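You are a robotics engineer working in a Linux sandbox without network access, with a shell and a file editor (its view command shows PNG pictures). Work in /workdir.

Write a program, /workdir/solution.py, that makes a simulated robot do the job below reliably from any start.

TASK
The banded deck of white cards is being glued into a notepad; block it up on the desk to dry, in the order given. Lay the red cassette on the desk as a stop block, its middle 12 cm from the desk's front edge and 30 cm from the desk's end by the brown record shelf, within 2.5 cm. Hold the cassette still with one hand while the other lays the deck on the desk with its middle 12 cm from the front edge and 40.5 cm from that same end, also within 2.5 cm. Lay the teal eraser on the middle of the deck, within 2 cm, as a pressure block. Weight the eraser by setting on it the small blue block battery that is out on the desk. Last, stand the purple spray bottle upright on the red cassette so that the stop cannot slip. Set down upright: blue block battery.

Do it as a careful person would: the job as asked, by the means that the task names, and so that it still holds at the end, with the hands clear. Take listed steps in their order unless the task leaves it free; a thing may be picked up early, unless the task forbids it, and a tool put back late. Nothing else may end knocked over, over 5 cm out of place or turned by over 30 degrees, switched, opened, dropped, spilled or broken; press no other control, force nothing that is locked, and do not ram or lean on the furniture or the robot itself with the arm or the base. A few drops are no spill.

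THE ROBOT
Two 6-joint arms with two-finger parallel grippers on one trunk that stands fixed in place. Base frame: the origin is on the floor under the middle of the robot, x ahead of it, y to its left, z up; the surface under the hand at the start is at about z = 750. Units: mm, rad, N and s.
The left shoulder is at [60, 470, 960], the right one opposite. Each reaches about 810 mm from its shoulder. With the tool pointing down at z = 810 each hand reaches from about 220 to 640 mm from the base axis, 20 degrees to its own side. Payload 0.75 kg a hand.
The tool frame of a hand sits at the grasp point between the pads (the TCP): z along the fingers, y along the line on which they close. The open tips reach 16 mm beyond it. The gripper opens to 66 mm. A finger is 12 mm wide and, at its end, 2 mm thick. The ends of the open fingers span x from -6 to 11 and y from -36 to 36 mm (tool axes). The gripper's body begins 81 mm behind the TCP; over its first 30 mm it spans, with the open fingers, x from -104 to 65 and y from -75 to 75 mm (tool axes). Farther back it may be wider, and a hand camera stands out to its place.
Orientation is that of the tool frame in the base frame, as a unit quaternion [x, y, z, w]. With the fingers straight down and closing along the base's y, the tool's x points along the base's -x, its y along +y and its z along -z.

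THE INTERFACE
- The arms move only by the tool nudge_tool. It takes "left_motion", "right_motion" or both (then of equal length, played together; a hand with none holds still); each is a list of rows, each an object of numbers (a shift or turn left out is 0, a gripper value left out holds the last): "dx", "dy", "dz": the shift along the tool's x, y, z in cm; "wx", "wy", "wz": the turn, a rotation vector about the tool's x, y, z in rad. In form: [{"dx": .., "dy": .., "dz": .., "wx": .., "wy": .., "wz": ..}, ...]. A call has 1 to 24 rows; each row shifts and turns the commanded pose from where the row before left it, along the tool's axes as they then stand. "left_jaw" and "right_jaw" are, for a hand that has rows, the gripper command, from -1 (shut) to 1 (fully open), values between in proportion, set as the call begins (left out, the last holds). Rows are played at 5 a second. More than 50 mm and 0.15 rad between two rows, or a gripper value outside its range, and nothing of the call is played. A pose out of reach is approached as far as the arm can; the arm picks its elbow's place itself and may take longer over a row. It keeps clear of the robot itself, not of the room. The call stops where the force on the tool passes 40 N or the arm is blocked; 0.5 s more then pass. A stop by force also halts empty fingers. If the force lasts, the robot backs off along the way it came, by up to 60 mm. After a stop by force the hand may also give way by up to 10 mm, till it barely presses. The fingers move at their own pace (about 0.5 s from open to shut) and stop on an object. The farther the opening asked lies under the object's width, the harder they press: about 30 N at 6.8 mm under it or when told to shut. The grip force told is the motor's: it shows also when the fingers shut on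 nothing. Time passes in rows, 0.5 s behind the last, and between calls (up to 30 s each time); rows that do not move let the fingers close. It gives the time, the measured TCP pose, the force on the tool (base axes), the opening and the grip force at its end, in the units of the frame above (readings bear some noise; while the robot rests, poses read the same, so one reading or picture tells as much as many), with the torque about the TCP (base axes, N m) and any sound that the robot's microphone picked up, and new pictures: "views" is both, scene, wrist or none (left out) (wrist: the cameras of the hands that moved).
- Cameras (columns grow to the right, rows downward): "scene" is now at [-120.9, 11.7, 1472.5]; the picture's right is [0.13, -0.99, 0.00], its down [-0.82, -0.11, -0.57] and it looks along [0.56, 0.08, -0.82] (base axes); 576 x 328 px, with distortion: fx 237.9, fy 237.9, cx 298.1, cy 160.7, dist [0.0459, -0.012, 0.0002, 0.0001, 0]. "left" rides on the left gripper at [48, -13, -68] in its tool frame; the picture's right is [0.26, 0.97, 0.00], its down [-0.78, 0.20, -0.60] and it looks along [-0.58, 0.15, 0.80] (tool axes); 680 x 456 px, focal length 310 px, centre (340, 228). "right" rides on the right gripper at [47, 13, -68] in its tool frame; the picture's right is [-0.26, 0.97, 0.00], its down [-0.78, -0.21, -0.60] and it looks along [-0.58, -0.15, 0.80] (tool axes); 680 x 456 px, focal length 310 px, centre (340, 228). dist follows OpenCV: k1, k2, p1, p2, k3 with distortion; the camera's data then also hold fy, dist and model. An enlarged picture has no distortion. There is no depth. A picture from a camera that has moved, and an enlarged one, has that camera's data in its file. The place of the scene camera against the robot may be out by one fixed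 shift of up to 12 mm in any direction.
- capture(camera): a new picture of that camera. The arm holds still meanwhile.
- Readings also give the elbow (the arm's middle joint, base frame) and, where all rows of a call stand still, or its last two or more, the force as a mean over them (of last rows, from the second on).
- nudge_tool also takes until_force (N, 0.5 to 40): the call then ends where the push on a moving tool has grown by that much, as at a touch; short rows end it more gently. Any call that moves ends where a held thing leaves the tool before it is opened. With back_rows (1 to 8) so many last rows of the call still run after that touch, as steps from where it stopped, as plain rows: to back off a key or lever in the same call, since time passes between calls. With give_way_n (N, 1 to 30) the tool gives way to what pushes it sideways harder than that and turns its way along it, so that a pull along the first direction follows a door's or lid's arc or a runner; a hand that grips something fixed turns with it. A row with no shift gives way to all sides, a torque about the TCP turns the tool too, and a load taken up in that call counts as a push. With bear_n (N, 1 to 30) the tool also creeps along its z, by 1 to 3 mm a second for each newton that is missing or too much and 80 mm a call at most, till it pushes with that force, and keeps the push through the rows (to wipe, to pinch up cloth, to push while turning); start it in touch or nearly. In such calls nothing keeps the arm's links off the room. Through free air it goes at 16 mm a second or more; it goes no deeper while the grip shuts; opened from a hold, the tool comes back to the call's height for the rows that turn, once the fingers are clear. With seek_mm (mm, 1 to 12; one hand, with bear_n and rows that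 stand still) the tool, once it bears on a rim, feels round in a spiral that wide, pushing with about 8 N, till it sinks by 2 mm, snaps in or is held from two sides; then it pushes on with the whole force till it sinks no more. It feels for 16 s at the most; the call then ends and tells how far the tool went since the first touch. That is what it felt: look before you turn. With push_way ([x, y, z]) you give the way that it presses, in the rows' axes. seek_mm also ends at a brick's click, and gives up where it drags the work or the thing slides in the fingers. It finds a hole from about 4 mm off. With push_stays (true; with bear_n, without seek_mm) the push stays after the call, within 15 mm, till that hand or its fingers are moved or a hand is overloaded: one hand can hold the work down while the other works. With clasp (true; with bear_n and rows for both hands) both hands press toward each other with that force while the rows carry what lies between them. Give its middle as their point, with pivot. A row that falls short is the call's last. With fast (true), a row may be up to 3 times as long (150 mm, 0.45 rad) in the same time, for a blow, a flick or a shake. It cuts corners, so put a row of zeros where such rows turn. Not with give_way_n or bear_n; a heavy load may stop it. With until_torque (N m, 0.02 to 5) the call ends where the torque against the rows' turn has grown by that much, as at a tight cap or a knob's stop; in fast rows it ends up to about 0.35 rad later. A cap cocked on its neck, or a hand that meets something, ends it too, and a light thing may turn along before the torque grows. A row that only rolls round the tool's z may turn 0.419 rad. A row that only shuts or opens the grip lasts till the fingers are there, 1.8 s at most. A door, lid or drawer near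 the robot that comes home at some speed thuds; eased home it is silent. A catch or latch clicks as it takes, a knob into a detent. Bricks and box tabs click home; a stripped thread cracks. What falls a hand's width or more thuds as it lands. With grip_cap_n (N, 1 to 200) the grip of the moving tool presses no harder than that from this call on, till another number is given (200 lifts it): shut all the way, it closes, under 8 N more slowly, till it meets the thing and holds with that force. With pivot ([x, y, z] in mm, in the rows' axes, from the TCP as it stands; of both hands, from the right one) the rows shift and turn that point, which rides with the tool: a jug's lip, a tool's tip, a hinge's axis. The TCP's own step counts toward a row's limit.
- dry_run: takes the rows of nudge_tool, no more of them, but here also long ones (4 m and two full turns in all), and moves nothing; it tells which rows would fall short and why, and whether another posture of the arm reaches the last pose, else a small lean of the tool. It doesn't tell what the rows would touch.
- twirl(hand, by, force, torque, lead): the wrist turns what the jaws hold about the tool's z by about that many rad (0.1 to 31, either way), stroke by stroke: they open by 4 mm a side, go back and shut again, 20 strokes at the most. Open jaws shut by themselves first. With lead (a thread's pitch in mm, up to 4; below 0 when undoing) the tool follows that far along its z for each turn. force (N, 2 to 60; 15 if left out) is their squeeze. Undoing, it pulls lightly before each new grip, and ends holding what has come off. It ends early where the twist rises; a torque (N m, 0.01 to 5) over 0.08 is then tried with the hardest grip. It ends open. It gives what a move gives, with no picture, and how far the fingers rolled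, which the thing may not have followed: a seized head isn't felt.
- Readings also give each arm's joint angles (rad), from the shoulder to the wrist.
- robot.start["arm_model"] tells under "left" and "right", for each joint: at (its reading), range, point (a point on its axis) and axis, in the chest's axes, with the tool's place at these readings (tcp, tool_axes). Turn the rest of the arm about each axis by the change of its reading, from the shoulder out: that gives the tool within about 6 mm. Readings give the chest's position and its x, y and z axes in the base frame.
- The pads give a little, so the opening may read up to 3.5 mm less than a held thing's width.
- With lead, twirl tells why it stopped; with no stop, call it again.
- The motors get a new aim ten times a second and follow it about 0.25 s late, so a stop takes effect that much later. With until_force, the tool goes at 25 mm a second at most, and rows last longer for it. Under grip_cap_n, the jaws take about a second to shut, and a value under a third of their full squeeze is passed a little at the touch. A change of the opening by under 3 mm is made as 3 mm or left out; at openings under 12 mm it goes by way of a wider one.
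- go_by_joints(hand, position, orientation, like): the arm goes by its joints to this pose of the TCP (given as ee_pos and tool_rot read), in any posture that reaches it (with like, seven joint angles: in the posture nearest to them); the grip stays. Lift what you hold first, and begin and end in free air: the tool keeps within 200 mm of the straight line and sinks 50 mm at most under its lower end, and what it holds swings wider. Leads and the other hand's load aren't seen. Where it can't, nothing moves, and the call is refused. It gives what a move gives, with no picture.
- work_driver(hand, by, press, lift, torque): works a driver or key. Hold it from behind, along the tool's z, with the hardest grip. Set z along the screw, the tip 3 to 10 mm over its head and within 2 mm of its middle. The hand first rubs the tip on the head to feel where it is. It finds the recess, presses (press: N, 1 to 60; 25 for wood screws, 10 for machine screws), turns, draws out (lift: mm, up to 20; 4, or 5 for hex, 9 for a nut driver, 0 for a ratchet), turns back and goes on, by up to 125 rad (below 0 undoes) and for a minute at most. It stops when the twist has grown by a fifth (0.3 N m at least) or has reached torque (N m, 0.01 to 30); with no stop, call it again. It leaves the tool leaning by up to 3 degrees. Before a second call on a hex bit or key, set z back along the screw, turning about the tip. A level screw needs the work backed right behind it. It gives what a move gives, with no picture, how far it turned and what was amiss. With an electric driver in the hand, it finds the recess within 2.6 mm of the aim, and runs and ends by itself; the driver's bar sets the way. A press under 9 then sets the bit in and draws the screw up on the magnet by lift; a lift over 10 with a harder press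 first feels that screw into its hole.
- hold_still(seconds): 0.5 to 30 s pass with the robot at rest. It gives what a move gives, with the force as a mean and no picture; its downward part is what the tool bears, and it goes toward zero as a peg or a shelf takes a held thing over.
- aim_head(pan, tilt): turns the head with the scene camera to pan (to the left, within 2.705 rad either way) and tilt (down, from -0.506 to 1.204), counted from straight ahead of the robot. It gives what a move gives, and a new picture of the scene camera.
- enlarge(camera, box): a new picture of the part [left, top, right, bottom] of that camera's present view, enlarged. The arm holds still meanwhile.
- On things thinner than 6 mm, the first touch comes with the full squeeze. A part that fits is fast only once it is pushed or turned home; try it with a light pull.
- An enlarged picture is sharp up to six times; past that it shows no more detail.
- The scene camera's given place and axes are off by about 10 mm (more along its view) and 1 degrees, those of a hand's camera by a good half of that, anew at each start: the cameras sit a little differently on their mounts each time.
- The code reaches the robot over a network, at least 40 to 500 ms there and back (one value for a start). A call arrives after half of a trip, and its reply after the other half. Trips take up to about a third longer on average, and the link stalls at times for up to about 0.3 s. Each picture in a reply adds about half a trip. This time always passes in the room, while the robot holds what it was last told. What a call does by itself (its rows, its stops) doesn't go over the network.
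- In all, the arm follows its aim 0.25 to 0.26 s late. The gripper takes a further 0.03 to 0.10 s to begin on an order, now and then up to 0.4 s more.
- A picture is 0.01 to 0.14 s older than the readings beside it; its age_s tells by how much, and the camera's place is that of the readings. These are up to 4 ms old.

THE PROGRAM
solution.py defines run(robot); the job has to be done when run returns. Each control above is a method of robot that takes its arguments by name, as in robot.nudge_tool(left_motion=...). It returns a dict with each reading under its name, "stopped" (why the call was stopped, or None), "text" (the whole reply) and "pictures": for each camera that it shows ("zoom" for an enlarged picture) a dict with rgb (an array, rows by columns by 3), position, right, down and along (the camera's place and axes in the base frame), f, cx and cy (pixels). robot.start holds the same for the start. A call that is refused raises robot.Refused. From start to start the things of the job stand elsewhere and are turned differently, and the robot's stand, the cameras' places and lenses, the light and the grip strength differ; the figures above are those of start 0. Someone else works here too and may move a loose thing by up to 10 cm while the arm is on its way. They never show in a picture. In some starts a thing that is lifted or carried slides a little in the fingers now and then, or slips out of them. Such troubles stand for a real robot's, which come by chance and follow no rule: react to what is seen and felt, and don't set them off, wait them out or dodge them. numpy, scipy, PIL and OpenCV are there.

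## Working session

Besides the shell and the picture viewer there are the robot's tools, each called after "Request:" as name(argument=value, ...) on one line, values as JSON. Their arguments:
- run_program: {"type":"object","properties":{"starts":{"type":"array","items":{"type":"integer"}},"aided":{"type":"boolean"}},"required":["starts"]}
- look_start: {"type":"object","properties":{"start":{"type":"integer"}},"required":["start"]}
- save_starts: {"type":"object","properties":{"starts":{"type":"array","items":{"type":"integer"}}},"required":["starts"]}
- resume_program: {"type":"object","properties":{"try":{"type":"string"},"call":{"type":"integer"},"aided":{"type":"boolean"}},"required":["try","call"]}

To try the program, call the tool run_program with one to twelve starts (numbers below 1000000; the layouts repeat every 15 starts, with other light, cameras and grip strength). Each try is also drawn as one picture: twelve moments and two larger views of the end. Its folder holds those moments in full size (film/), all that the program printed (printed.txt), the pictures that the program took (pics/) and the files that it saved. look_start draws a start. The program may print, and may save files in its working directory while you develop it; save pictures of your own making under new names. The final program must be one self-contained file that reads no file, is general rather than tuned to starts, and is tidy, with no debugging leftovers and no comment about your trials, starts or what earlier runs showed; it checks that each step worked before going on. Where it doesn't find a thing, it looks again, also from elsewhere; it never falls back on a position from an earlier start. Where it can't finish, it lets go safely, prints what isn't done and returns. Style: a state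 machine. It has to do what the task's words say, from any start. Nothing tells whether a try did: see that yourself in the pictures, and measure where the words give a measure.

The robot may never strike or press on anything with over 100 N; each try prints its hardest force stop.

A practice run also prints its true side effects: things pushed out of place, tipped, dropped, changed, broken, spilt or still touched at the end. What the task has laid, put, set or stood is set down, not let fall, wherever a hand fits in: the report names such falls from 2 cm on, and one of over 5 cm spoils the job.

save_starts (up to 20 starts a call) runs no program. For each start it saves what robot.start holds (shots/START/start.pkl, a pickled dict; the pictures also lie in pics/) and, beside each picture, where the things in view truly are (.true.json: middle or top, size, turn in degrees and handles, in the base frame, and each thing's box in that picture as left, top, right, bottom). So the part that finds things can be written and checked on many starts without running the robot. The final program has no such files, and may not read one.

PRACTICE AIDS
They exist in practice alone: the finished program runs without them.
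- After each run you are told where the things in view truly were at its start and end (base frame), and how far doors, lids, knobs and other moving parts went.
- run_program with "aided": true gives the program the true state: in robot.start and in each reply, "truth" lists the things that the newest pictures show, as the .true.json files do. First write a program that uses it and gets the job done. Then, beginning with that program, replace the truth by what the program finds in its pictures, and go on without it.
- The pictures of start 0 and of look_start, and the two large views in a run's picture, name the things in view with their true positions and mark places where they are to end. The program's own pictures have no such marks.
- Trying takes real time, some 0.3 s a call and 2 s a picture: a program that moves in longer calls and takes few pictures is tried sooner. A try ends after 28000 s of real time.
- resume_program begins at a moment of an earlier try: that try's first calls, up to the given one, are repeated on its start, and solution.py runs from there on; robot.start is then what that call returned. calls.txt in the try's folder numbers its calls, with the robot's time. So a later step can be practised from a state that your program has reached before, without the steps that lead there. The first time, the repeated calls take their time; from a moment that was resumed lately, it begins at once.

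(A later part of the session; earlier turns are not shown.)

```bash
cd /workdir && cat src/70_job.py; cat dev/rec.py; cat dev/scen_drop.py
```

```text
# ---------------------------------------------------------------- the job


class State(Enum):
    SURVEY = auto()
    CHOOSE = auto()
    HOLD = auto()
    APPROACH = auto()
    DRAG = auto()
    GRASP = auto()
    CARRY = auto()
    SET_DOWN = auto()
    CHECK = auto()
    INSPECT = auto()
    RECOVER = auto()
    DONE = auto()


@dataclass
class Errand:
    """A thing to be moved: to its place or, if spots are given, aside."""
    thing: Thing
    spots: np.ndarray = None
    stuck: bool = False  # no plainer way to move it was found


class Job(Handler):
    """The state machine: each state does its step, checks it and names the next state.

    The things are laid in the order of THINGS, each by APPROACH, GRASP, CARRY, SET_DOWN and CHECK. The same states
    put aside a thing that is in the way, and stand up one that has fallen over.
    """

    PATIENCE = 10  # setbacks in a row that are put up with
    MOST_STATES = 400

    def __init__(self, robot):
        super().__init__(robot)
        self.surveyed = False
        self.errand, self.way = None, None

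    def run(self):
        actions = {State.SURVEY: self.survey, State.CHOOSE: self.choose, State.HOLD: self.hold,
                   State.APPROACH: self.approach, State.DRAG: self.drag, State.GRASP: self.grasp,
                   State.CARRY: self.carry, State.SET_DOWN: self.set_down, State.CHECK: self.check,
                   State.INSPECT: self.inspect, State.RECOVER: self.recover}
        state = State.SURVEY
        for _ in range(self.MOST_STATES):
            try:
                state = actions[state]()
            except (Setback, self.robot.Refused) as setback:
                print(f"{state.name}: {setback}")
                self.snags += 1
                state = State.RECOVER
            if state is State.DONE or self.snags > self.PATIENCE:
                break
        if state is State.DONE:
            print("done")
        else:
            self.give_up()

    def goals(self):
        return self.desk.goals(self.errand.thing) if self.errand.spots is None else self.errand.spots

    def put_aside(self, thing, keep_free=(), stuck=False):
        """Takes up standing a thing on a free spot nearby.

        One that is stuck goes towards where an arm reaches well; if it lies, it only gets its top turned
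        to the robot.
        """
        self.release_hold()
        desk, pose = self.desk, self.desk.poses[thing]
        near = desk.middle(thing) + self.random.normal(0, 20, 3)
        attitudes = turn(Z, yaw_of(pose) + np.arange(8) * math.pi / 4)
        if stuck:
            near += desk.inward(thing)[:3, 3]
        if stuck and is_lying(pose):
            turns = turn(Z, np.array([0.8, 1.0, 1.2]) * math.pi - math.atan2(pose[Y, Z], pose[X, Z]))
            attitudes = turns @ shift(*-desk.middle(thing)[:2], -thing.foot(pose)) @ pose
        self.errand = Errand(thing, desk.free_spots(thing, near, attitudes, keep_free), stuck)
        return State.APPROACH

    # -- the states

    def survey(self):
        """Calibrates the arms and cameras on what lies about, and finds the desk's corner and the things."""
        desk = self.desk = Desk()
        unknown = [Solid.spanning((300, 700), (-400, 400), (0, DESK_HEIGHT + BOTTLE.size[Z] + 15))]
        for mounting in (self.head, *(arm.linkage for arm in self.arms)):
            mounting.error = 0 * mounting.error
        for arm in self.arms:
            arm.set_gap(OPENING)
            arm.travel(PARKING[arm.hand], self.solids(arm) + unknown)
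        self.scene = self.robot.aim_head(pan=0.07 * (self.snags % 3), tilt=0.93)["pictures"]["scene"]
        views = [self.overview()]
        for thing in THINGS:
            desk.search(thing, views, enough=LIKELY)
        if BOTTLE not in desk.poses:
            raise Setback("the bottle is not to be seen")
        for arm in self.arms:
            targets = [((x, y * arm.linkage.side, DESK_HEIGHT), distance) for x, y, distance in (
                (560, 60, 330), (400, 150, 300), (270, 230, 260), (540, -60, 240), (360, 0, 200),
                (560, 0, 200), (300, 100, 190), (420, 250, 300), (500, 20, 400))]
            views += self.look_round(arm, targets, len(targets), margin=60)
            self.park(arm)
        views.append(self.overview())
        if min(calibrate(views).values()) < 20 or not desk.find_corner(views):
            raise Setback("the survey is not clear")
        desk.poses = {}
        desk.doubtful = {thing for thing in THINGS if not (desk.search(thing, views[-1:]) or desk.search(thing, views))}
        desk.find_level(views)
        desk.find_corner(views)
        self.surveyed, self.snags = True, 0
        return State.CHOOSE

    def choose(self):
        """Takes up the first step that is not done, or what has to be cleared away for it."""
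        desk = self.desk
        for index, thing in enumerate(THINGS):
            for needed in (BOTTLE, thing):
                if needed in desk.doubtful:
                    self.seek(needed)
            if not desk.in_place(thing):
                break
        else:
            return State.INSPECT
        desk.laid = THINGS[:index]
        blocking = desk.in_the_way(thing)
        if blocking or is_lying(desk.poses[thing]):
            return self.put_aside((blocking + [thing])[0])
        self.errand = Errand(thing)
        if thing is not DECK:
            self.release_hold()
        return State.HOLD if thing is DECK and self.holder is None else State.APPROACH

    def hold(self):
        """Holds the cassette still with the left hand, leaving the right one room to fetch and lay the deck."""
        columns = [Solid.spanning((-45, 45), (-80, 80), (0, 260), upright(pose))
                   for pose in (self.desk.poses[DECK], self.desk.mark(DECK))]
        self.press_on(self.arms[0], CASSETTE, columns)
        return State.CHOOSE

    def approach(self):
        """Brings a hand over the thing. Where there is no way to move it, clears one."""
        thing, desk = self.errand.thing, self.desk
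        pose, goals = desk.poses[thing], self.goals()
        way = self.way = self.plan(thing, goals)
        if way is not None:
            return State.GRASP if self.close_in(way.arm, thing, way.tool, way.grip.way_in[0]) else State.CHOOSE
        self.snags += 1
        for other in desk.poses:
            way = None if other in (thing, *desk.laid) else self.plan(thing, goals, ignoring=[other])
            if way is not None:
                line = sweep(pose @ way.tool, goals[way.choice] @ way.tool, count=4)
                return self.put_aside(other, [solid for tool in line for solid in way.arm.solids(tool)])
        if self.errand.stuck and (thing.size[Z] < 15 or is_lying(pose)):
            return State.DRAG
        return self.put_aside(thing, stuck=True)

    def drag(self):
        """Slides a low thing out from where the fingers cannot get round it."""
        thing, desk = self.errand.thing, self.desk
        arm = min(self.arms, key=lambda arm: np.linalg.norm(arm.linkage.shoulder - desk.middle(thing)))
        if self.press_on(arm, thing):
            step = desk.inward(thing)
            arm.glide(shift(z=-2) @ step @ arm.pose, pace=5)
            desk.poses[thing] = step @ desk.poses[thing]
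            self.release_hold()
            desk.measure(thing, [arm.look()])
        return State.CHOOSE

    def grasp(self):
        self.pick_up(self.way)
        return State.CARRY

    def carry(self):
        """Takes the thing a stage further, low over the desk, and looks at it and at where it is to go."""
        way, arm, desk = self.way, self.way.arm, self.desk
        sunk = way.height - way.thing.foot(arm.pose @ arm.load.within)
        goal = way.raised(self.goals()[way.choice]) @ np.linalg.inv(arm.load.within)
        distance, angle = np.linalg.norm((goal - arm.pose)[:2, 3]), np.linalg.norm(between(arm.pose, goal)[3:])
        if sunk > 6:
            arm.glide(shift(z=sunk) @ arm.pose, pace=5)
        elif distance > 12 or angle > 0.15:
            arm.travel(goal, self.solids(arm), short=80.0 * (distance > 130))
        else:
            return State.SET_DOWN
        view = self.check_load(way)
        base = RESTS_ON.get(way.thing, CASSETTE if way.thing is DECK else None)
        near = np.linalg.norm((goal - arm.pose)[:2, 3]) < 100
        if self.errand.spots is None and base is not None and near and not desk.refit(base, [view]) and not self.holder:
            desk.watch(self.overview().without(s.corners() for s in way.thing.solids(arm.pose @ arm.load.within)))
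            if base in desk.doubtful:
                raise Setback(f"the {base.name} is not where it was laid")
        return State.CARRY

    def set_down(self):
        self.lower_onto(self.way, self.goals()[self.way.choice])
        return State.CHECK

    def check(self):
        """Looks at where the thing has come to rest."""
        thing, arm, desk = self.way.thing, self.way.arm, self.desk
        arm.set_gap(OPENING)
        views = [self.overview() if thing is BOTTLE else arm.look()]
        arm.glide(vantage(arm, desk.poses[thing] @ self.way.tool, self.solids(arm)), pace=12)
        views.append(arm.look())
        if self.errand.spots is not None:
            desk.measure(thing, views)
            return State.CHOOSE
        if not (desk.measure(thing, views, RESTING * [1, 1, 3, 1, 1, 1]) or desk.measure(thing, views[1:])):
            self.seek(thing)
        if desk.misplacement(thing, self.goals()[0]) > 0.75:
            raise Setback(f"the {thing.name} is not in its place")
        desk.laid, self.snags = desk.laid + (thing,), 0
        self.release_hold()
        return State.CHOOSE

    def inspect(self):
        """With the hands clear, checks that everything is still in its place."""
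        self.park(*self.arms)
        self.watch()
        for thing in THINGS:
            if thing in self.desk.doubtful:
                self.seek(thing)
        self.park(*self.arms)
        return State.DONE if all(self.desk.in_place(thing) for thing in THINGS) else State.CHOOSE

    def recover(self):
        """Empties the hands, gets them out of the way and looks at the desk anew."""
        self.let_go()
        if not self.surveyed:
            return State.SURVEY
        self.watch()
        self.park(*self.arms)
        self.watch()
        return State.CHOOSE

    def let_go(self):
        for arm in self.arms:
            if arm.load:
                self.put_back(self.way, hurry=self.snags % 2 == 0)
            if arm is not self.holder and arm.pose[Z, 3] < 1030:
                self.back_off(arm)
        self.release_hold()

    def give_up(self):
        try:
            self.let_go()
            self.park(*self.arms)
        except (Setback, self.robot.Refused) as setback:
            print(f"could not draw back: {setback}")
        print("not done:", ", ".join(thing.name for thing in THINGS if not self.desk.in_place(thing)))


def run(robot):
    Job(robot).run()


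# ======== development recorder
import pickle, time, traceback, sys
np.set_printoptions(suppress=True, linewidth=220)
_LOG = open('dbg.txt', 'w'); _TRUTH = {}; _T = [0.0]; _VIEWS = []; _CALLS = [0]
_NAMES = {'cassette':'cassette','banded card deck':'deck','eraser':'eraser','block battery':'battery','desk cleaner bottle':'bottle'}
def _log(*a): print('%6.1f #%d' % (_T[0], _CALLS[0]), *a, file=_LOG, flush=True)
def _p(P): return '(%.1f %.1f %.1f y%.1f t%.1f)' % (*P[:3, 3], np.degrees(yaw_of(P)), np.degrees(np.arccos(min(1, abs(P[2, 2])))))
def _d(a, b): return (between(a, b) * [1, 1, 1, 57.3, 57.3, 57.3]).round(1)
def _true(thing):
    t = _TRUTH.get(thing.name)
    if not t: return ''
    c = np.array(t['centre'], float); y = np.radians(t['yaw'])
    if thing is BOTTLE: c[:2] += 9.5 * np.array([np.cos(y), np.sin(y)])
    return 'true(%.1f %.1f %.0f y%.0f t%.0f)' % (c[0], c[1], t['foot_top_z'][0], t['yaw'], t['tilt'])
class _Robot:
    def __init__(s, r): s.r = r; s.start = r.start; s.Refused = r.Refused
    def __getattr__(s, name):
        def call(**kw):
            out = getattr(s.r, name)(**kw); _CALLS[0] += 1
            _T[0] = out.get('t', _T[0])
            for t in out.get('truth', []) or []:
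                if t['name'] in _NAMES and 'centre' in t and (t['name'] != 'cassette' or t['centre'][0] < _FRONT[0] + 370 and t['size'][1] < 65):
                    o = _TRUTH.get(_NAMES[t['name']])
                    if o and not _HELD(_NAMES[t['name']]) and np.linalg.norm(np.subtract(o['centre'], t['centre'])) > 8: _log('TRULY MOVED', t['name'], o['centre'], o['yaw'], '->', t['centre'], t['yaw'], t['tilt'])
                    _TRUTH[_NAMES[t['name']]] = t
                if t['name'] == 'desk front': _FRONT[:] = [t['top'][0] - 150, t['top'][1] + 1050]
            if out.get('stopped'): _log('STOPPED', out['stopped'])
            if 'Sound' in out['text'] or 'sound' in out['text']: _log('SOUND', [l for l in out['text'].split('\n') if 'ound' in l])
            _LAST[0] = out
            if 't' in out: _NUDGES.append((name, kw, {k: v for k, v in out.items() if k not in ('pictures', 'text', 'truth')}))
            return out
        return call
_NUDGES = []; _FRONT = [195, 0]; _LAST = [None]
def _wrap(cls, name, after=None, before=None):
    f = cls.__dict__[name]; static = isinstance(f, staticmethod); f = f.__func__ if static else f
    def g(*a, **k):
        if before: before(*a, **k)
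        out = f(*a, **k)
        if after: after(out, *a, **k)
        return out
    setattr(cls, name, staticmethod(g) if static else g)
def _force(s): return _LAST[0].get(s.hand + '_ft_force')
_wrap(Arm, 'glide', lambda o, s, *st, **k: _log('  glide', s.hand, _p(st[-1]), 'err', (s.pose[:3, 3] - st[-1][:3, 3]).round(1), _d(st[-1], s.pose)[3:], 'dq', ((s.q - s.linkage.motor_angles(st[-1])) * 1000).round(0), 'F', _force(s), 'gap', s.gap))
_wrap(Arm, 'travel', lambda o, s, g, *a, **k: _log('  travel', s.hand, _p(g), 'err', (s.pose[:3, 3] - g[:3, 3]).round(1), 'q', s.q.round(2), 'gap', s.gap))
_wrap(Arm, 'press_down', lambda o, s, *a, **k: _log('  pressed', s.hand, _p(s.pose), 'F', _force(s), 'gap', s.gap))
_wrap(Arm, 'set_gap', lambda o, s, g: _log('  gap', s.hand, g, s.gap, _p(s.pose)))
def _keep(v, tag):
    v.index = len(_VIEWS)
    _VIEWS.append(dict(rgb=cv2.imencode('.png', v.rgb)[1], f=v.focal, c=v.centre, who=tag, reading=v.reading, gap=v.gap, t=_T[0], truth=dict(_TRUTH)))
    _log('  view', v.index, tag)
_wrap(Arm, 'look', lambda v, s, *a, **k: _keep(v, s.hand))
_wrap(Handler, 'overview', lambda v, s, *a: _keep(v, 'zoom'))
def _fitlog(what):
    def after(o, s, thing, views, *a, **k):
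        P = s.poses.get(thing)
        sup = thing.outline.support(P[None], s.views_of(thing, views), 1.5) if P is not None else ([0], [0])
        _log(what, thing.name, [v.index for v in views], bool(o), _p(P) if P is not None else None, _true(thing), 'sup %.2f shown %.2f' % (sup[0][0], sup[1][0]))
        if P is not None: _FITS.append((what, thing.name, [v.index for v in views], P, bool(o)))
    return after
_FITS = []
_wrap(Desk, 'refit', _fitlog('refit')); _wrap(Desk, 'search', _fitlog('search'))
_wrap(Thing, 'find', lambda o, s, v, *a: o[1] > 0.25 and _log('    find', s.name, _p(o[0]), '%.2f' % o[1]))
_wrap(Desk, 'find_corner', lambda o, s, v: _log('corner', o, s.front, s.end, '%.1f' % s.level, 'true', _FRONT))
_wrap(Handler, 'plan', lambda o, s, thing, goals, **k: _log('PLAN', thing.name, o.arm.hand, _p(s.desk.poses[thing] @ o.tool), '->', _p(goals[o.choice] @ o.tool), 'grip', thing.grips.index(o.grip), k or '') if o else _log('NOPLAN', thing.name))
def _loadlog(o, s, plan):
    arm = plan.arm; P = arm.pose @ arm.load.within; th = arm.load.thing
    _log('load', th.name, _d(np.linalg.inv(plan.tool), arm.load.within), _p(P), _true(th), 'gap', arm.gap)
    _FITS.append(('load', th.name, [o.index, o.index + 1] if th is BOTTLE else [o.index], P, True))
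_wrap(Handler, 'check_load', _loadlog)
for _c, _ns in ((Handler, ('seek', 'put_back')), (Job, ('hold', 'approach', 'drag', 'grasp', 'set_down', 'check', 'inspect', 'recover', 'put_aside', 'give_up'))):
    for _n in _ns: _wrap(_c, _n, before=(lambda n: lambda s, *a, **k: _log(n.upper(), *[x.name for x in a if isinstance(x, Thing)]))(_n))
_wrap(Desk, 'watch', lambda o, s, v: _log('watch', v.index, ' '.join('%s %.2f/%.2f' % (t.name[:4], *[x[0] for x in t.outline.support(t.outline.fit(P, s.views_of(t, [v]), RESTING)[None], s.views_of(t, [v]), 1.5)]) for t, P in s.poses.items()), 'DOUBT' if s.doubtful else '', *[t.name for t in s.doubtful]))
_print = print
def print(*a, **k):
    if 'file' not in k: _log('SAID', *a)
    _print(*a, **k)
_cal = calibrate
def calibrate(views):
    t = time.process_time(); o = _cal(views)
    _log('calibrated', len(views), list(o.values()), '%.1fs' % (time.process_time() - t))
    for m in o: _log('   ', np.where(m.ERROR_SPREAD < 1, m.error * 57.3, m.error).round(1))
    return o
_JOB = []
def _HELD(n): return any(a.load and a.load.thing.name == n for j in _JOB for a in j.arms)
def run(robot):
    job = Job(_Robot(robot)); _JOB.append(job)
    try: job.run()
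    except Exception:
        _log(traceback.format_exc()); print(traceback.format_exc()[-900:])
    for th in THINGS: _log('END', th.name, _p(job.desk.poses[th]) if th in job.desk.poses else None, _true(th))
    start = {k: v for k, v in robot.start.items()}
    pickle.dump(dict(nudges=_NUDGES, views=_VIEWS, fits=_FITS, start=start, errors=dict(left=job.arms[0].linkage.error, right=job.arms[1].linkage.error, zoom=job.head.error), desk=(job.desk.front, job.desk.end, job.desk.level)), open('log.pkl', 'wb'))
    print('t', _T[0], 'calls', _CALLS[0], 'views', len(_VIEWS), 'cpu %.0f' % time.process_time())

# ======== development scenario: lets a thing fall tilted
_rng = np.random.default_rng(int(time.time() * 1000) % 100000)
_todo = {t: _rng.integers(0, 3) for t in _DROPS}
_carry = Job.carry
def _dropping(s):
    th, arm = s.way.thing, s.way.arm
    state = _carry(s)
    if th in _todo and s.errand.spots is None:
        _todo[th] -= 1
        if _todo[th] < 0 or state is State.SET_DOWN:
            del _todo[th]
            for k in range(40):
                a = _rng.uniform(0, 6.28); foot = (arm.pose @ arm.load.within)[:3, 3]
                tilt = twist(np.r_[0, 0, 0, _TILT * np.cos(a), _TILT * np.sin(a), 0])
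                goal = shift(*foot) @ shift(z=6) @ tilt @ shift(*-foot) @ arm.pose
                if arm.angles(goal)[1] > 0.05 and clearance(*arm.balls(arm.angles(goal)[0], 50), s.solids(arm)) > 5: break
            arm.glide(goal); _log('SAID HOOK drops', th.name, _p(arm.pose @ arm.load.within))
            arm.nudge([{}] * 3, **{arm.hand + '_jaw': 1.0})
            if th is not BOTTLE: arm.glide(shift(z=25) @ arm.pose)
            else: arm.glide(arm.pose @ shift(z=-45))
            arm.set_gap(0)
            raise Setback('hook')
    return state
Job.carry = _dropping
```

Request:
run_program(starts=[51,53,54,55,56,59])

```text
start 51: the program ran to its end; ended at 519 s after 211 calls; force stops 0; side effects: none; picture: runs/012_start51/film.png
truly, at the start (base frame, mm): cassette middle [290.0, 119.0, 755.0], turned -90.0 degrees; desk front top [345.0, -750.0, 750.0], turned -90.0 degrees; banded card deck middle [278.0, -191.0, 755.0], turned -90.0 degrees; eraser middle [446.0, -252.0, 756.0], turned -90.0 degrees; block battery middle [419.0, 15.0, 774.0], turned 82.0 degrees; desk cleaner bottle middle [432.0, 195.0, 862.0], turned -64.0 degrees; desk cleaner bottle trigger middle [419.0, 222.0, 930.0], turned to -0.0 degrees (shut 0.0, open 20.0); crumpled paper ball middle [551.0, 241.0, 770.0], turned -90.0 degrees; memory card middle [566.0, -12.0, 751.0], turned -105.0 degrees; memory card middle [556.0, -59.0, 751.0], turned -80.0 degrees; mobile phone middle [620.0, 150.0, 754.0], turned -84.0 degrees; card reader middle [585.0, -150.0, 763.0], turned -90.0 degrees; cassette middle [670.0, 20.0, 755.0], turned -82.0 degrees
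truly, at the end (base frame, mm): cassette middle [321.0, -9.0, 755.0], turned -90.0 degrees; desk front top [345.0, -750.0, 750.0], turned -90.0 degrees; banded card deck middle [315.0, -114.0, 755.0], turned -90.0 degrees; eraser middle [316.0, -111.0, 767.0], turned -90.0 degrees; block battery middle [315.0, -111.0, 797.0], turned 90.0 degrees; desk cleaner bottle middle [321.0, -2.0, 872.0], turned -90.0 degrees; desk cleaner bottle trigger middle [321.0, 29.0, 940.0], turned to -0.0 degrees (shut 0.0, open 20.0)
truly, parts that move: desk cleaner bottle trigger turns from 0 (shut) to 20 (open) degrees: -0 at the start, -0 to -0 on the way, -0 at the end; tape rewind key slides from 0 (shut) to 2 (open) mm: -0 at the start, -0 to -0 on the way, -0 at the end; tape play key slides from 0 (shut) to 2 (open) mm: -0 at the start, -0 to -0 on the way, -0 at the end; tape eject key slides from 0 (shut) to 2 (open) mm: -0 at the start, -0 to -0 on the way, -0 at the end; tape stop key slides from 0 (shut) to 2 (open) mm: -0 at the start, -0 to -0 on the way, -0 at the end; tape forward key slides from 0 (shut) to 2 (open) mm: -0 at the start, -0 to -0 on the way, -0 at the end; microphone switch turns from -10 (shut) to 10 (open) degrees: -10 at the start, -10 to -10 on the way, -10 at the end
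done

start 53: the program ran to its end; ended at 510 s after 223 calls; force stops 0; side effects: none; picture: runs/012_start53/film.png
truly, at the start (base frame, mm): cassette middle [336.0, 68.0, 755.0], turned -90.0 degrees; desk front top [395.0, -750.0, 750.0], turned -90.0 degrees; banded card deck middle [335.0, -252.0, 755.0], turned -90.0 degrees; eraser middle [488.0, -238.0, 756.0], turned -90.0 degrees; block battery middle [514.0, -61.0, 774.0], turned -64.0 degrees; desk cleaner bottle middle [461.0, 168.0, 862.0], turned -1.0 degrees; desk cleaner bottle trigger middle [430.0, 168.0, 930.0], turned to -0.0 degrees (shut 0.0, open 20.0); crumpled paper ball middle [601.0, 241.0, 770.0], turned -90.0 degrees; mobile phone middle [670.0, 150.0, 754.0], turned -84.0 degrees; memory card middle [616.0, -12.0, 751.0], turned -105.0 degrees; memory card middle [606.0, -59.0, 751.0], turned -80.0 degrees; card reader middle [635.0, -150.0, 763.0], turned -90.0 degrees; cassette middle [720.0, 20.0, 755.0], turned -82.0 degrees; usb dock middle [650.0, -270.0, 764.0], turned -90.0 degrees
truly, at the end (base frame, mm): cassette middle [369.0, -5.0, 755.0], turned -90.0 degrees; desk front top [395.0, -750.0, 750.0], turned -90.0 degrees; banded card deck middle [366.0, -109.0, 755.0], turned -90.0 degrees; eraser middle [366.0, -107.0, 767.0], turned -90.0 degrees; block battery middle [365.0, -105.0, 797.0], turned -91.0 degrees; desk cleaner bottle middle [368.0, 1.0, 872.0], turned -90.0 degrees
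truly, parts that move: desk cleaner bottle trigger turns from 0 (shut) to 20 (open) degrees: -0 at the start, -0 to -0 on the way, -0 at the end; top drawer unit drawer slides from 0 (shut) to 455 (open) mm: 0 at the start, 0 to 0 on the way, 0 at the end; tape rewind key slides from 0 (shut) to 2 (open) mm: -0 at the start, -0 to -0 on the way, -0 at the end; tape eject key slides from 0 (shut) to 2 (open) mm: -0 at the start, -0 to -0 on the way, -0 at the end; tape play key slides from 0 (shut) to 2 (open) mm: -0 at the start, -0 to -0 on the way, -0 at the end; microphone switch turns from -10 (shut) to 10 (open) degrees: -10 at the start, -10 to -10 on the way, -10 at the end; tape forward key slides from 0 (shut) to 2 (open) mm: -0 at the start, -0 to -0 on the way, -0 at the end
done

start 54: the program ran to its end; ended at 469 s after 219 calls; force stops 0; side effects: none; picture: runs/012_start54/film.png
truly, at the start (base frame, mm): cassette middle [306.0, 110.0, 755.0], turned -90.0 degrees; desk front top [395.0, -750.0, 750.0], turned -90.0 degrees; banded card deck middle [313.0, -232.0, 755.0], turned -90.0 degrees; eraser middle [409.0, -281.0, 756.0], turned -90.0 degrees; block battery middle [476.0, -57.0, 774.0], turned -39.0 degrees; desk cleaner bottle middle [474.0, 188.0, 862.0], turned 131.0 degrees; desk cleaner bottle trigger middle [494.0, 165.0, 930.0], turned to -0.0 degrees (shut 0.0, open 20.0); crumpled paper ball middle [601.0, 241.0, 770.0], turned -90.0 degrees; card reader middle [635.0, -150.0, 763.0], turned -90.0 degrees; usb dock middle [650.0, -270.0, 764.0], turned -90.0 degrees; memory card middle [616.0, -12.0, 751.0], turned -105.0 degrees; usb stick middle [605.0, -384.0, 754.0], turned -20.0 degrees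; memory card middle [606.0, -59.0, 751.0], turned -80.0 degrees; mobile phone middle [670.0, 150.0, 754.0], turned -84.0 degrees; usb stick middle [647.0, -370.0, 754.0], turned -12.0 degrees
truly, at the end (base frame, mm): cassette middle [370.0, -5.0, 755.0], turned -90.0 degrees; desk front top [395.0, -750.0, 750.0], turned -90.0 degrees; banded card deck middle [367.0, -110.0, 755.0], turned -90.0 degrees; eraser middle [367.0, -109.0, 767.0], turned -89.0 degrees; block battery middle [367.0, -111.0, 797.0], turned -91.0 degrees; desk cleaner bottle middle [369.0, -16.0, 872.0], turned 90.0 degrees; desk cleaner bottle trigger middle [369.0, -47.0, 940.0], turned to -0.0 degrees (shut 0.0, open 20.0)
truly, parts that move: desk cleaner bottle trigger turns from 0 (shut) to 20 (open) degrees: -0 at the start, -0 to -0 on the way, -0 at the end; top drawer unit drawer slides from 0 (shut) to 455 (open) mm: 0 at the start, 0 to 0 on the way, 0 at the end; tape rewind key slides from 0 (shut) to 2 (open) mm: -0 at the start, -0 to -0 on the way, -0 at the end; tape play key slides from 0 (shut) to 2 (open) mm: -0 at the start, -0 to -0 on the way, -0 at the end; pitch wheel turns from -40 (shut) to 40 (open) degrees: -0 at the start, -0 to -0 on the way, -0 at the end; modulation wheel turns from 0 (shut) to 80 (open) degrees: -0 at the start, -0 to -0 on the way, -0 at the end
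done

start 55: the program ran to its end; ended at 525 s after 216 calls; force stops 0; side effects: none; picture: runs/012_start55/film.png
truly, at the start (base frame, mm): cassette middle [387.0, 148.0, 755.0], turned -90.0 degrees; desk front top [445.0, -700.0, 750.0], turned -90.0 degrees; banded card deck middle [387.0, -202.0, 755.0], turned -90.0 degrees; eraser middle [530.0, -150.0, 756.0], turned -90.0 degrees; block battery middle [507.0, 4.0, 774.0], turned -130.0 degrees; desk cleaner bottle middle [501.0, 189.0, 862.0], turned -42.0 degrees; desk cleaner bottle trigger middle [478.0, 209.0, 930.0], turned to -0.0 degrees (shut 0.0, open 20.0); card reader middle [685.0, -100.0, 763.0], turned -90.0 degrees; memory card middle [656.0, -9.0, 751.0], turned -80.0 degrees
truly, at the end (base frame, mm): cassette middle [421.0, 40.0, 755.0], turned 90.0 degrees; desk front top [445.0, -700.0, 750.0], turned -90.0 degrees; banded card deck middle [419.0, -65.0, 755.0], turned -90.0 degrees; eraser middle [420.0, -61.0, 767.0], turned -89.0 degrees; block battery middle [420.0, -54.0, 797.0], turned -89.0 degrees; desk cleaner bottle middle [421.0, 48.0, 872.0], turned -90.0 degrees; desk cleaner bottle trigger middle [421.0, 79.0, 940.0], turned to -0.0 degrees (shut 0.0, open 20.0)
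truly, parts that move: desk cleaner bottle trigger turns from 0 (shut) to 20 (open) degrees: -0 at the start, -0 to -0 on the way, -0 at the end; tape play key slides from 0 (shut) to 2 (open) mm: -0 at the start, -0 to -0 on the way, -0 at the end; top drawer unit drawer slides from 0 (shut) to 455 (open) mm: 0 at the start, 0 to 0 on the way, 0 at the end; tape rewind key slides from 0 (shut) to 2 (open) mm: -0 at the start, -0 to -0 on the way, -0 at the end; tape forward key slides from 0 (shut) to 2 (open) mm: -0 at the start, -0 to -0 on the way, -0 at the end; pitch wheel turns from -40 (shut) to 40 (open) degrees: -0 at the start, -0 to -0 on the way, -0 at the end; modulation wheel turns from 0 (shut) to 80 (open) degrees: -0 at the start, -0 to -0 on the way, -0 at the end; first octave c key turns from 0 (shut) to 3 (open) degrees: -0 at the start, -0 to -0 on the way, -0 at the end
done

start 56: the program ran to its end; ended at 485 s after 233 calls; force stops 0; side effects: none; picture: runs/012_start56/film.png
truly, at the start (base frame, mm): cassette middle [344.0, 79.0, 755.0], turned -90.0 degrees; desk front top [395.0, -750.0, 750.0], turned -90.0 degrees; banded card deck middle [354.0, -230.0, 755.0], turned -90.0 degrees; eraser middle [499.0, -215.0, 756.0], turned -90.0 degrees; block battery middle [499.0, 13.0, 774.0], turned -74.0 degrees; desk cleaner bottle middle [512.0, 219.0, 862.0], turned 180.0 degrees; desk cleaner bottle trigger middle [543.0, 219.0, 930.0], turned to -0.0 degrees (shut 0.0, open 20.0); crumpled paper ball middle [601.0, 241.0, 770.0], turned -90.0 degrees; usb dock middle [650.0, -270.0, 764.0], turned -90.0 degrees; usb stick middle [605.0, -384.0, 754.0], turned -20.0 degrees; card reader middle [635.0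, -150.0, 763.0], turned -90.0 degrees; usb stick middle [647.0, -370.0, 754.0], turned -12.0 degrees; memory card middle [616.0, -12.0, 751.0], turned -105.0 degrees; mobile phone middle [670.0, 150.0, 754.0], turned -84.0 degrees; reader cord middle [683.0, -217.0, 754.0]; memory card middle [606.0, -59.0, 751.0], turned -80.0 degrees
truly, at the end (base frame, mm): cassette middle [366.0, -3.0, 755.0], turned -88.0 degrees; desk front top [395.0, -750.0, 750.0], turned -90.0 degrees; banded card deck middle [369.0, -109.0, 755.0], turned -89.0 degrees; eraser middle [370.0, -107.0, 767.0], turned -89.0 degrees; block battery middle [369.0, -108.0, 797.0], turned -89.0 degrees; desk cleaner bottle middle [367.0, -13.0, 872.0], turned 93.0 degrees; desk cleaner bottle trigger middle [369.0, -43.0, 940.0], turned to -0.0 degrees (shut 0.0, open 20.0)
truly, parts that move: desk cleaner bottle trigger turns from 0 (shut) to 20 (open) degrees: -0 at the start, -0 to -0 on the way, -0 at the end; top drawer unit drawer slides from 0 (shut) to 455 (open) mm: 0 at the start, 0 to 0 on the way, 0 at the end; tape rewind key slides from 0 (shut) to 2 (open) mm: -0 at the start, -0 to -0 on the way, -0 at the end; microphone switch turns from -10 (shut) to 10 (open) degrees: -10 at the start, -10 to -10 on the way, -10 at the end; tape play key slides from 0 (shut) to 2 (open) mm: -0 at the start, -0 to -0 on the way, -0 at the end; tape forward key slides from 0 (shut) to 2 (open) mm: -0 at the start, -0 to -0 on the way, -0 at the end; tape stop key slides from 0 (shut) to 2 (open) mm: -0 at the start, -0 to -0 on the way, -0 at the end; tape eject key slides from 0 (shut) to 2 (open) mm: -0 at the start, -0 to -0 on the way, -0 at the end
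done

start 59: the program ran to its end; ended at 496 s after 250 calls; force stops 0; side effects: none; picture: runs/012_start59/film.png
truly, at the start (base frame, mm): cassette middle [283.0, 110.0, 755.0], turned -90.0 degrees; banded card deck middle [286.0, -175.0, 755.0], turned -90.0 degrees; eraser middle [422.0, -107.0, 756.0], turned -90.0 degrees; block battery middle [449.0, 19.0, 774.0], turned 115.0 degrees; desk cleaner bottle middle [476.0, 175.0, 862.0], turned 94.0 degrees; desk cleaner bottle trigger middle [477.0, 144.0, 930.0], turned to -0.0 degrees (shut 0.0, open 20.0); card reader middle [585.0, -100.0, 763.0], turned -90.0 degrees; memory card middle [556.0, -9.0, 751.0], turned -80.0 degrees; crumpled paper ball middle [551.0, 291.0, 770.0], turned -90.0 degrees; memory card middle [566.0, 38.0, 751.0], turned -105.0 degrees; usb dock middle [600.0, -220.0, 764.0], turned -90.0 degrees; reader cord middle [633.0, -167.0, 754.0]; mobile phone middle [620.0, 200.0, 754.0], turned -84.0 degrees; usb stick middle [555.0, -334.0, 754.0], turned -20.0 degrees; usb stick middle [597.0, -320.0, 754.0], turned -12.0 degrees; cassette middle [670.0, 70.0, 755.0], turned -82.0 degrees
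truly, at the end (base frame, mm): cassette middle [322.0, 45.0, 755.0], turned -90.0 degrees; desk front top [345.0, -700.0, 750.0], turned -90.0 degrees; banded card deck middle [320.0, -57.0, 755.0], turned -90.0 degrees; eraser middle [320.0, -54.0, 767.0], turned -90.0 degrees; block battery middle [320.0, -51.0, 797.0], turned 89.0 degrees; desk cleaner bottle middle [325.0, 35.0, 872.0], turned 90.0 degrees; pitch wheel middle [555.0, -565.0, 790.0], turned to -0.0 degrees (shut -40.0, open 40.0); volume slider middle [555.0, -627.0, 813.0], slid to 22.0 (shut 0.0, open 44.0); modulation wheel middle [556.0, -595.0, 790.0], turned to -0.0 degrees (shut 0.0, open 80.0)
truly, parts that move: desk cleaner bottle trigger turns from 0 (shut) to 20 (open) degrees: -0 at the start, -0 to -0 on the way, -0 at the end; pitch wheel turns from -40 (shut) to 40 (open) degrees: -0 at the start, -0 to -0 on the way, -0 at the end; volume slider slides from 0 (shut) to 44 (open) mm: 22 at the start, 22 to 22 on the way, 22 at the end; modulation wheel turns from 0 (shut) to 80 (open) degrees: -0 at the start, -0 to -0 on the way, -0 at the end; tape rewind key slides from 0 (shut) to 2 (open) mm: -0 at the start, -0 to -0 on the way, -0 at the end; tape play key slides from 0 (shut) to 2 (open) mm: -0 at the start, -0 to -0 on the way, -0 at the end; tape forward key slides from 0 (shut) to 2 (open) mm: -0 at the start, -0 to -0 on the way, -0 at the end; tape stop key slides from 0 (shut) to 2 (open) mm: -0 at the start, -0 to -0 on the way, -0 at the end
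CHECK: the battery is not in its place
done
```

View /workdir/runs/012_start59/film.png

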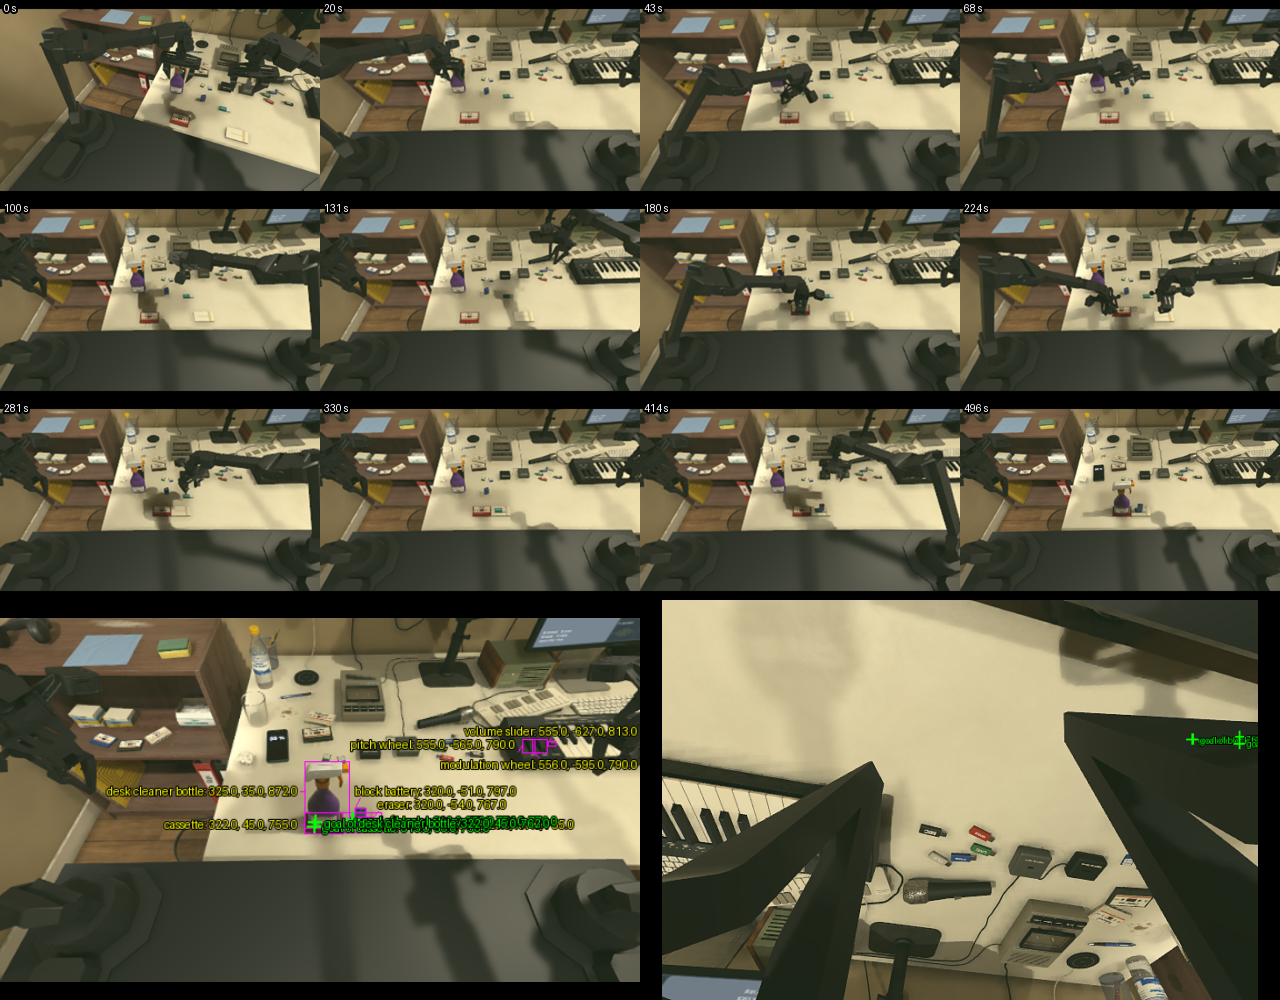

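```bash
cd /workdir && cp solution.py dev/solution_v012.py && ls runs/012_start59 runs/012_start59/pics | head -120 && cat runs/012_start59/printed.txt && cat dev/tplan.py && cat dev/load.py
```

```text
runs/012_start59:
calls.txt
film
film.png
pics
printed.txt
solution.py

runs/012_start59/pics:
000_left.json
000_left.png
000_right.json
000_right.png
000_scene.json
000_scene.png
007_scene.json
007_scene.png
008_zoom.json
008_zoom.png
011_left.json
011_left.png
014_left.json
014_left.png
017_left.json
017_left.png
019_left.json
019_left.png
024_left.json
024_left.png
028_left.json
028_left.png
032_left.json
032_left.png
035_left.json
035_left.png
037_left.json
037_left.png
041_right.json
041_right.png
044_right.json
044_right.png
048_right.json
048_right.png
051_right.json
051_right.png
053_right.json
053_right.png
056_right.json
056_right.png
060_right.json
060_right.png
064_right.json
064_right.png
067_right.json
067_right.png
069_zoom.json
069_zoom.png
073_zoom.json
073_zoom.png
074_left.json
074_left.png
077_left.json
077_left.png
088_left.json
088_left.png
091_left.json
091_left.png
094_left.json
094_left.png
099_left.json
099_left.png
101_left.json
101_left.png
106_zoom.json
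106_zoom.png
107_left.json
107_left.png
109_left.json
109_left.png
114_left.json
114_left.png
119_zoom.json
119_zoom.png
120_right.json
120_right.png
122_right.json
122_right.png
132_right.json
132_right.png
134_right.json
134_right.png
140_right.json
140_right.png
144_right.json
144_right.png
147_right.json
147_right.png
156_zoom.json
156_zoom.png
157_right.json
157_right.png
159_right.json
159_right.png
166_right.json
166_right.png
168_right.json
168_right.png
172_right.json
172_right.png
177_right.json
177_right.png
179_right.json
179_right.png
182_zoom.json
182_zoom.png
183_right.json
183_right.png
190_zoom.json
190_zoom.png
191_left.json
CHECK: the battery is not in its place
done
# offline check of the planners on all layouts: tplan.py JIG seed
exec(open('/workdir/dev/load.py').read())
import json
class R:
    class Refused(Exception): pass
rng=np.random.default_rng(int(sys.argv[2]) if len(sys.argv)>2 else 0); jig=int(sys.argv[1])
def follow(a,path,pace,rest=1): a.q=path[-1]
Arm.follow=follow
def set_gap(a,g): a.gap=min(g,66)
Arm.set_gap=set_gap
Arm.look=lambda a,*x,**k:None; Arm.press_down=lambda a,*x,**k:None; Arm.nudge=lambda a,*x,**k:None
Handler.watch=lambda s:None; Handler.overview=lambda s:None; Handler.check_load=lambda s,p:None
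def refit(d,t,*a,**k): d.doubtful.discard(t); return True
Desk.refit=refit; Handler.seek=lambda s,t:s.desk.doubtful.discard(t)
_pick=Handler.pick_up
def pick(s,p):
    a=p.arm; T=s.desk.poses[p.thing]@p.tool
    s.out.append(('(%d %d)'%tuple(s.desk.poses[p.thing][:2,3]) if s.errand.spots is not None else '')+'%s%s:%s%d %d°'%('' if s.errand.spots is None else 'aside ',p.thing.name[:4],a.hand[0],p.thing.grips.index(p.grip),round(np.degrees(np.arccos(min(1,-T[2,2]))))))
    a.set_gap=lambda g:set_gap(a,g or p.grip.width); _pick(s,p); del a.set_gap
Handler.pick_up=pick
_h=Handler.press_on
def h(s,a,t,k=()):
    o=_h(s,a,t,k); s.out.append('%s %d°'%('hold' if k else 'DRAG',round(np.degrees(np.arccos(min(1,-a.pose[2,2])))))); return o
Handler.press_on=h
for s in (map(int,sys.argv[3].split(',')) if len(sys.argv)>3 else range(15)):
    rng=np.random.default_rng([int(sys.argv[2]),s]); r=R(); r.start=pickle.load(open(f'/workdir/shots/{s}/start.pkl','rb'))
    th=[t for g in glob.glob(f'/workdir/shots/{s}/**/*.true.json',recursive=True) for t in json.load(open(g))['things']]
    J=Job(r); D=J.desk; J.out=[]
    d=[t for t in th if t['name']=='desk front']; m=[t for t in th if t['name']=='card reader']
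    D.front,D.end=(d[0]['top'][0]-145,d[0]['top'][1]+1050) if d else (m[0]['centre'][0]-385,m[0]['centre'][1]+450)
    for t in THINGS:
        c=sorted([x for x in th if x['name']==NAMES[t.name]],key=lambda x:x['centre'][0])[0]; D.poses[t]=tpose(c)@shift(9.5 if t is BOTTLE else 0)
    moved=''
    if jig:
        t=THINGS[rng.integers(5)] if jig==1 else BOTTLE if jig in(2,3) else BATTERY
        while True:
            a=rng.uniform(0,6.28); P=shift(*(rng.uniform(50,100)*np.array([np.cos(a),np.sin(a)])))@D.poses[t]@turn(Z,rng.uniform(-.5,.5))
            if jig>2: P=P@turn(Z,rng.uniform(0,6.28))@t.stances[rng.integers(2)]
            pts=apply(P,t.bulk)
            if clearance(pts,0.,D.solids([t])[1:])>15 and pts[:,0].min()>D.front+5 and pts[:,1].max()<D.end-5 and pts[:,0].max()<D.front+365: break
        D.poses[t]=P; moved='%s(%d %d y%d)'%(t.name,*P[:2,3],np.degrees(yaw_of(P)))
    for a in J.arms: a.q=a.linkage.motor_angles(PARKING[a.hand])
    D.doubtful=set(); J.surveyed=True; J.survey=lambda:State.CHOOSE
    said=[]; print0=print
    def print(*a): J.out.append('"'+' '.join(map(str,a))+'"')
    t0=time.time(); J.run(); print=print0
    print(s,moved,' | '.join(J.out)[:330],'%.0fs'%(time.time()-t0),flush=True)
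import sys,glob,pickle,time; sys.path.insert(0,'/workdir/dev')
exec(compile(''.join(open(f).read() for f in sorted(glob.glob('/workdir/src/*.py'))),'/workdir/dev/_all.py','exec'))
open('/workdir/dev/_all.py','w').write(''.join(open(f).read() for f in sorted(glob.glob('/workdir/src/*.py'))))
np.set_printoptions(suppress=True,linewidth=200)
def old_views(s):
    L=pickle.load(open(f'/workdir/runs/004_start{s}/log.pkl','rb')); K={h:Linkage(h,L[0][1]) for h in HANDS}; K['zoom']=Head(); V=[]
    for tag,r in L:
        if tag.startswith('v ') or tag in('start','zoom'):
            for c,p in r['pictures'].items():
                if c=='scene': continue
                v=View(p,K[c],camera_pose_in(p)) if c=='zoom' else View(p,K[c],joints_in(r,c),66.)
                v.c=c; v.tag=tag; v.truth=r.get('truth'); V.append(v)
    return K,V,L
def calibrated(s):
    K,V,L=old_views(s); ref=pickle.load(open(f'/workdir/dev/ref{s}.pkl','rb'))
    for c in K: K[c].error=ref[c]
    for v in V: v.update()
    T={}
    for tag,r in L[:4]:
        for t in r.get('truth',[]):
            if 'centre' in t and (t['name'] not in T or t['centre'][0]<T[t['name']]['centre'][0]): T[t['name']]=t
    return K,V,T
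def tpose(t): return shift(*t['centre'][:2],750)@turn(Z,np.radians(t['yaw']))
def grid(ims,n,size=None):
    size=size or ims[0].shape[1::-1]
    ims=[cv2.resize(i,size,interpolation=cv2.INTER_AREA) for i in ims]
    while len(ims)%n: ims.append(ims[0]*0)
    return np.vstack([np.hstack(ims[i:i+n]) for i in range(0,len(ims),n)])
NAMES={'cassette':'cassette','deck':'banded card deck','eraser':'eraser','battery':'block battery','bottle':'desk cleaner bottle'}
def overlay(v,th,P,size=400,found=True):
    _,spot,pl,out=th.outline.contour(P[None],v); px=v.project(pl)
    c=(px.min(0)+px.max(0))/2; k=size/(np.ptp(px,axis=0).max()*1.3+10)
    M=np.array([[k,0,size/2-k*c[0]],[0,k,size/2-k*c[1]]])
    im=cv2.warpAffine(np.clip(v.balanced*210,0,255).astype(np.uint8),M,(size,size),flags=cv2.INTER_CUBIC)
    for p in px: cv2.circle(im,tuple(np.round(((p-c)*k+size/2)*8).astype(int)),10,(0,255,0),-1,cv2.LINE_AA,3)
    if found:
        pl,out,off,sc=th.outline.edges(P,v,3)
        for p in v.project(pl+out*off[:,None]): cv2.circle(im,tuple(np.round(((p-c)*k+size/2)*8).astype(int)),8,(255,0,255),-1,cv2.LINE_AA,3)
    return im
def run_log(path):
    L=pickle.load(open((glob.glob(f'/workdir/runs/{path}/log.pkl') or glob.glob(f'/workdir/runs/{path}*/log.pkl'))[0],'rb')); K={h:Linkage(h,L['start']) for h in HANDS}; K['zoom']=Head()
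    for c in K: K[c].error=L['errors'][c]
    class Lazy(dict):
        def __missing__(s,i):
            d=L['views'][i]; v=View(dict(rgb=cv2.imdecode(d['rgb'],1),f=d['f'],cx=d['c'][0]+.5,cy=d['c'][1]+.5),K[d['who']],d['reading'],d['gap']); v.index=i; v.who=d['who']; v.truth=d['truth']; s[i]=v; return v
    return L,K,Lazy()
BY={t.name:t for t in THINGS}
def full(v,th=None,P=None,size=(510,342)):
    im=np.clip(v.balanced*210,0,255).astype(np.uint8).copy(); im[v.hidden>0]//=2
    if P is not None:
        _,spot,pl,out=th.outline.contour(P[None],v)
        for p in v.project(pl): cv2.circle(im,tuple(np.round(np.clip(p,-1e4,1e4)*8).astype(int)),14,(0,255,0),-1,cv2.LINE_AA,3)
        pl,out,off,sc=th.outline.edges(P,v,3)
        for p in v.project(pl+out*off[:,None]): cv2.circle(im,tuple(np.round(p*8).astype(int)),10,(255,0,255),-1,cv2.LINE_AA,3)
    cv2.putText(im,str(v.index),(5,25),0,.8,(255,255,0),2)
    return cv2.resize(im,size,interpolation=cv2.INTER_AREA)
```

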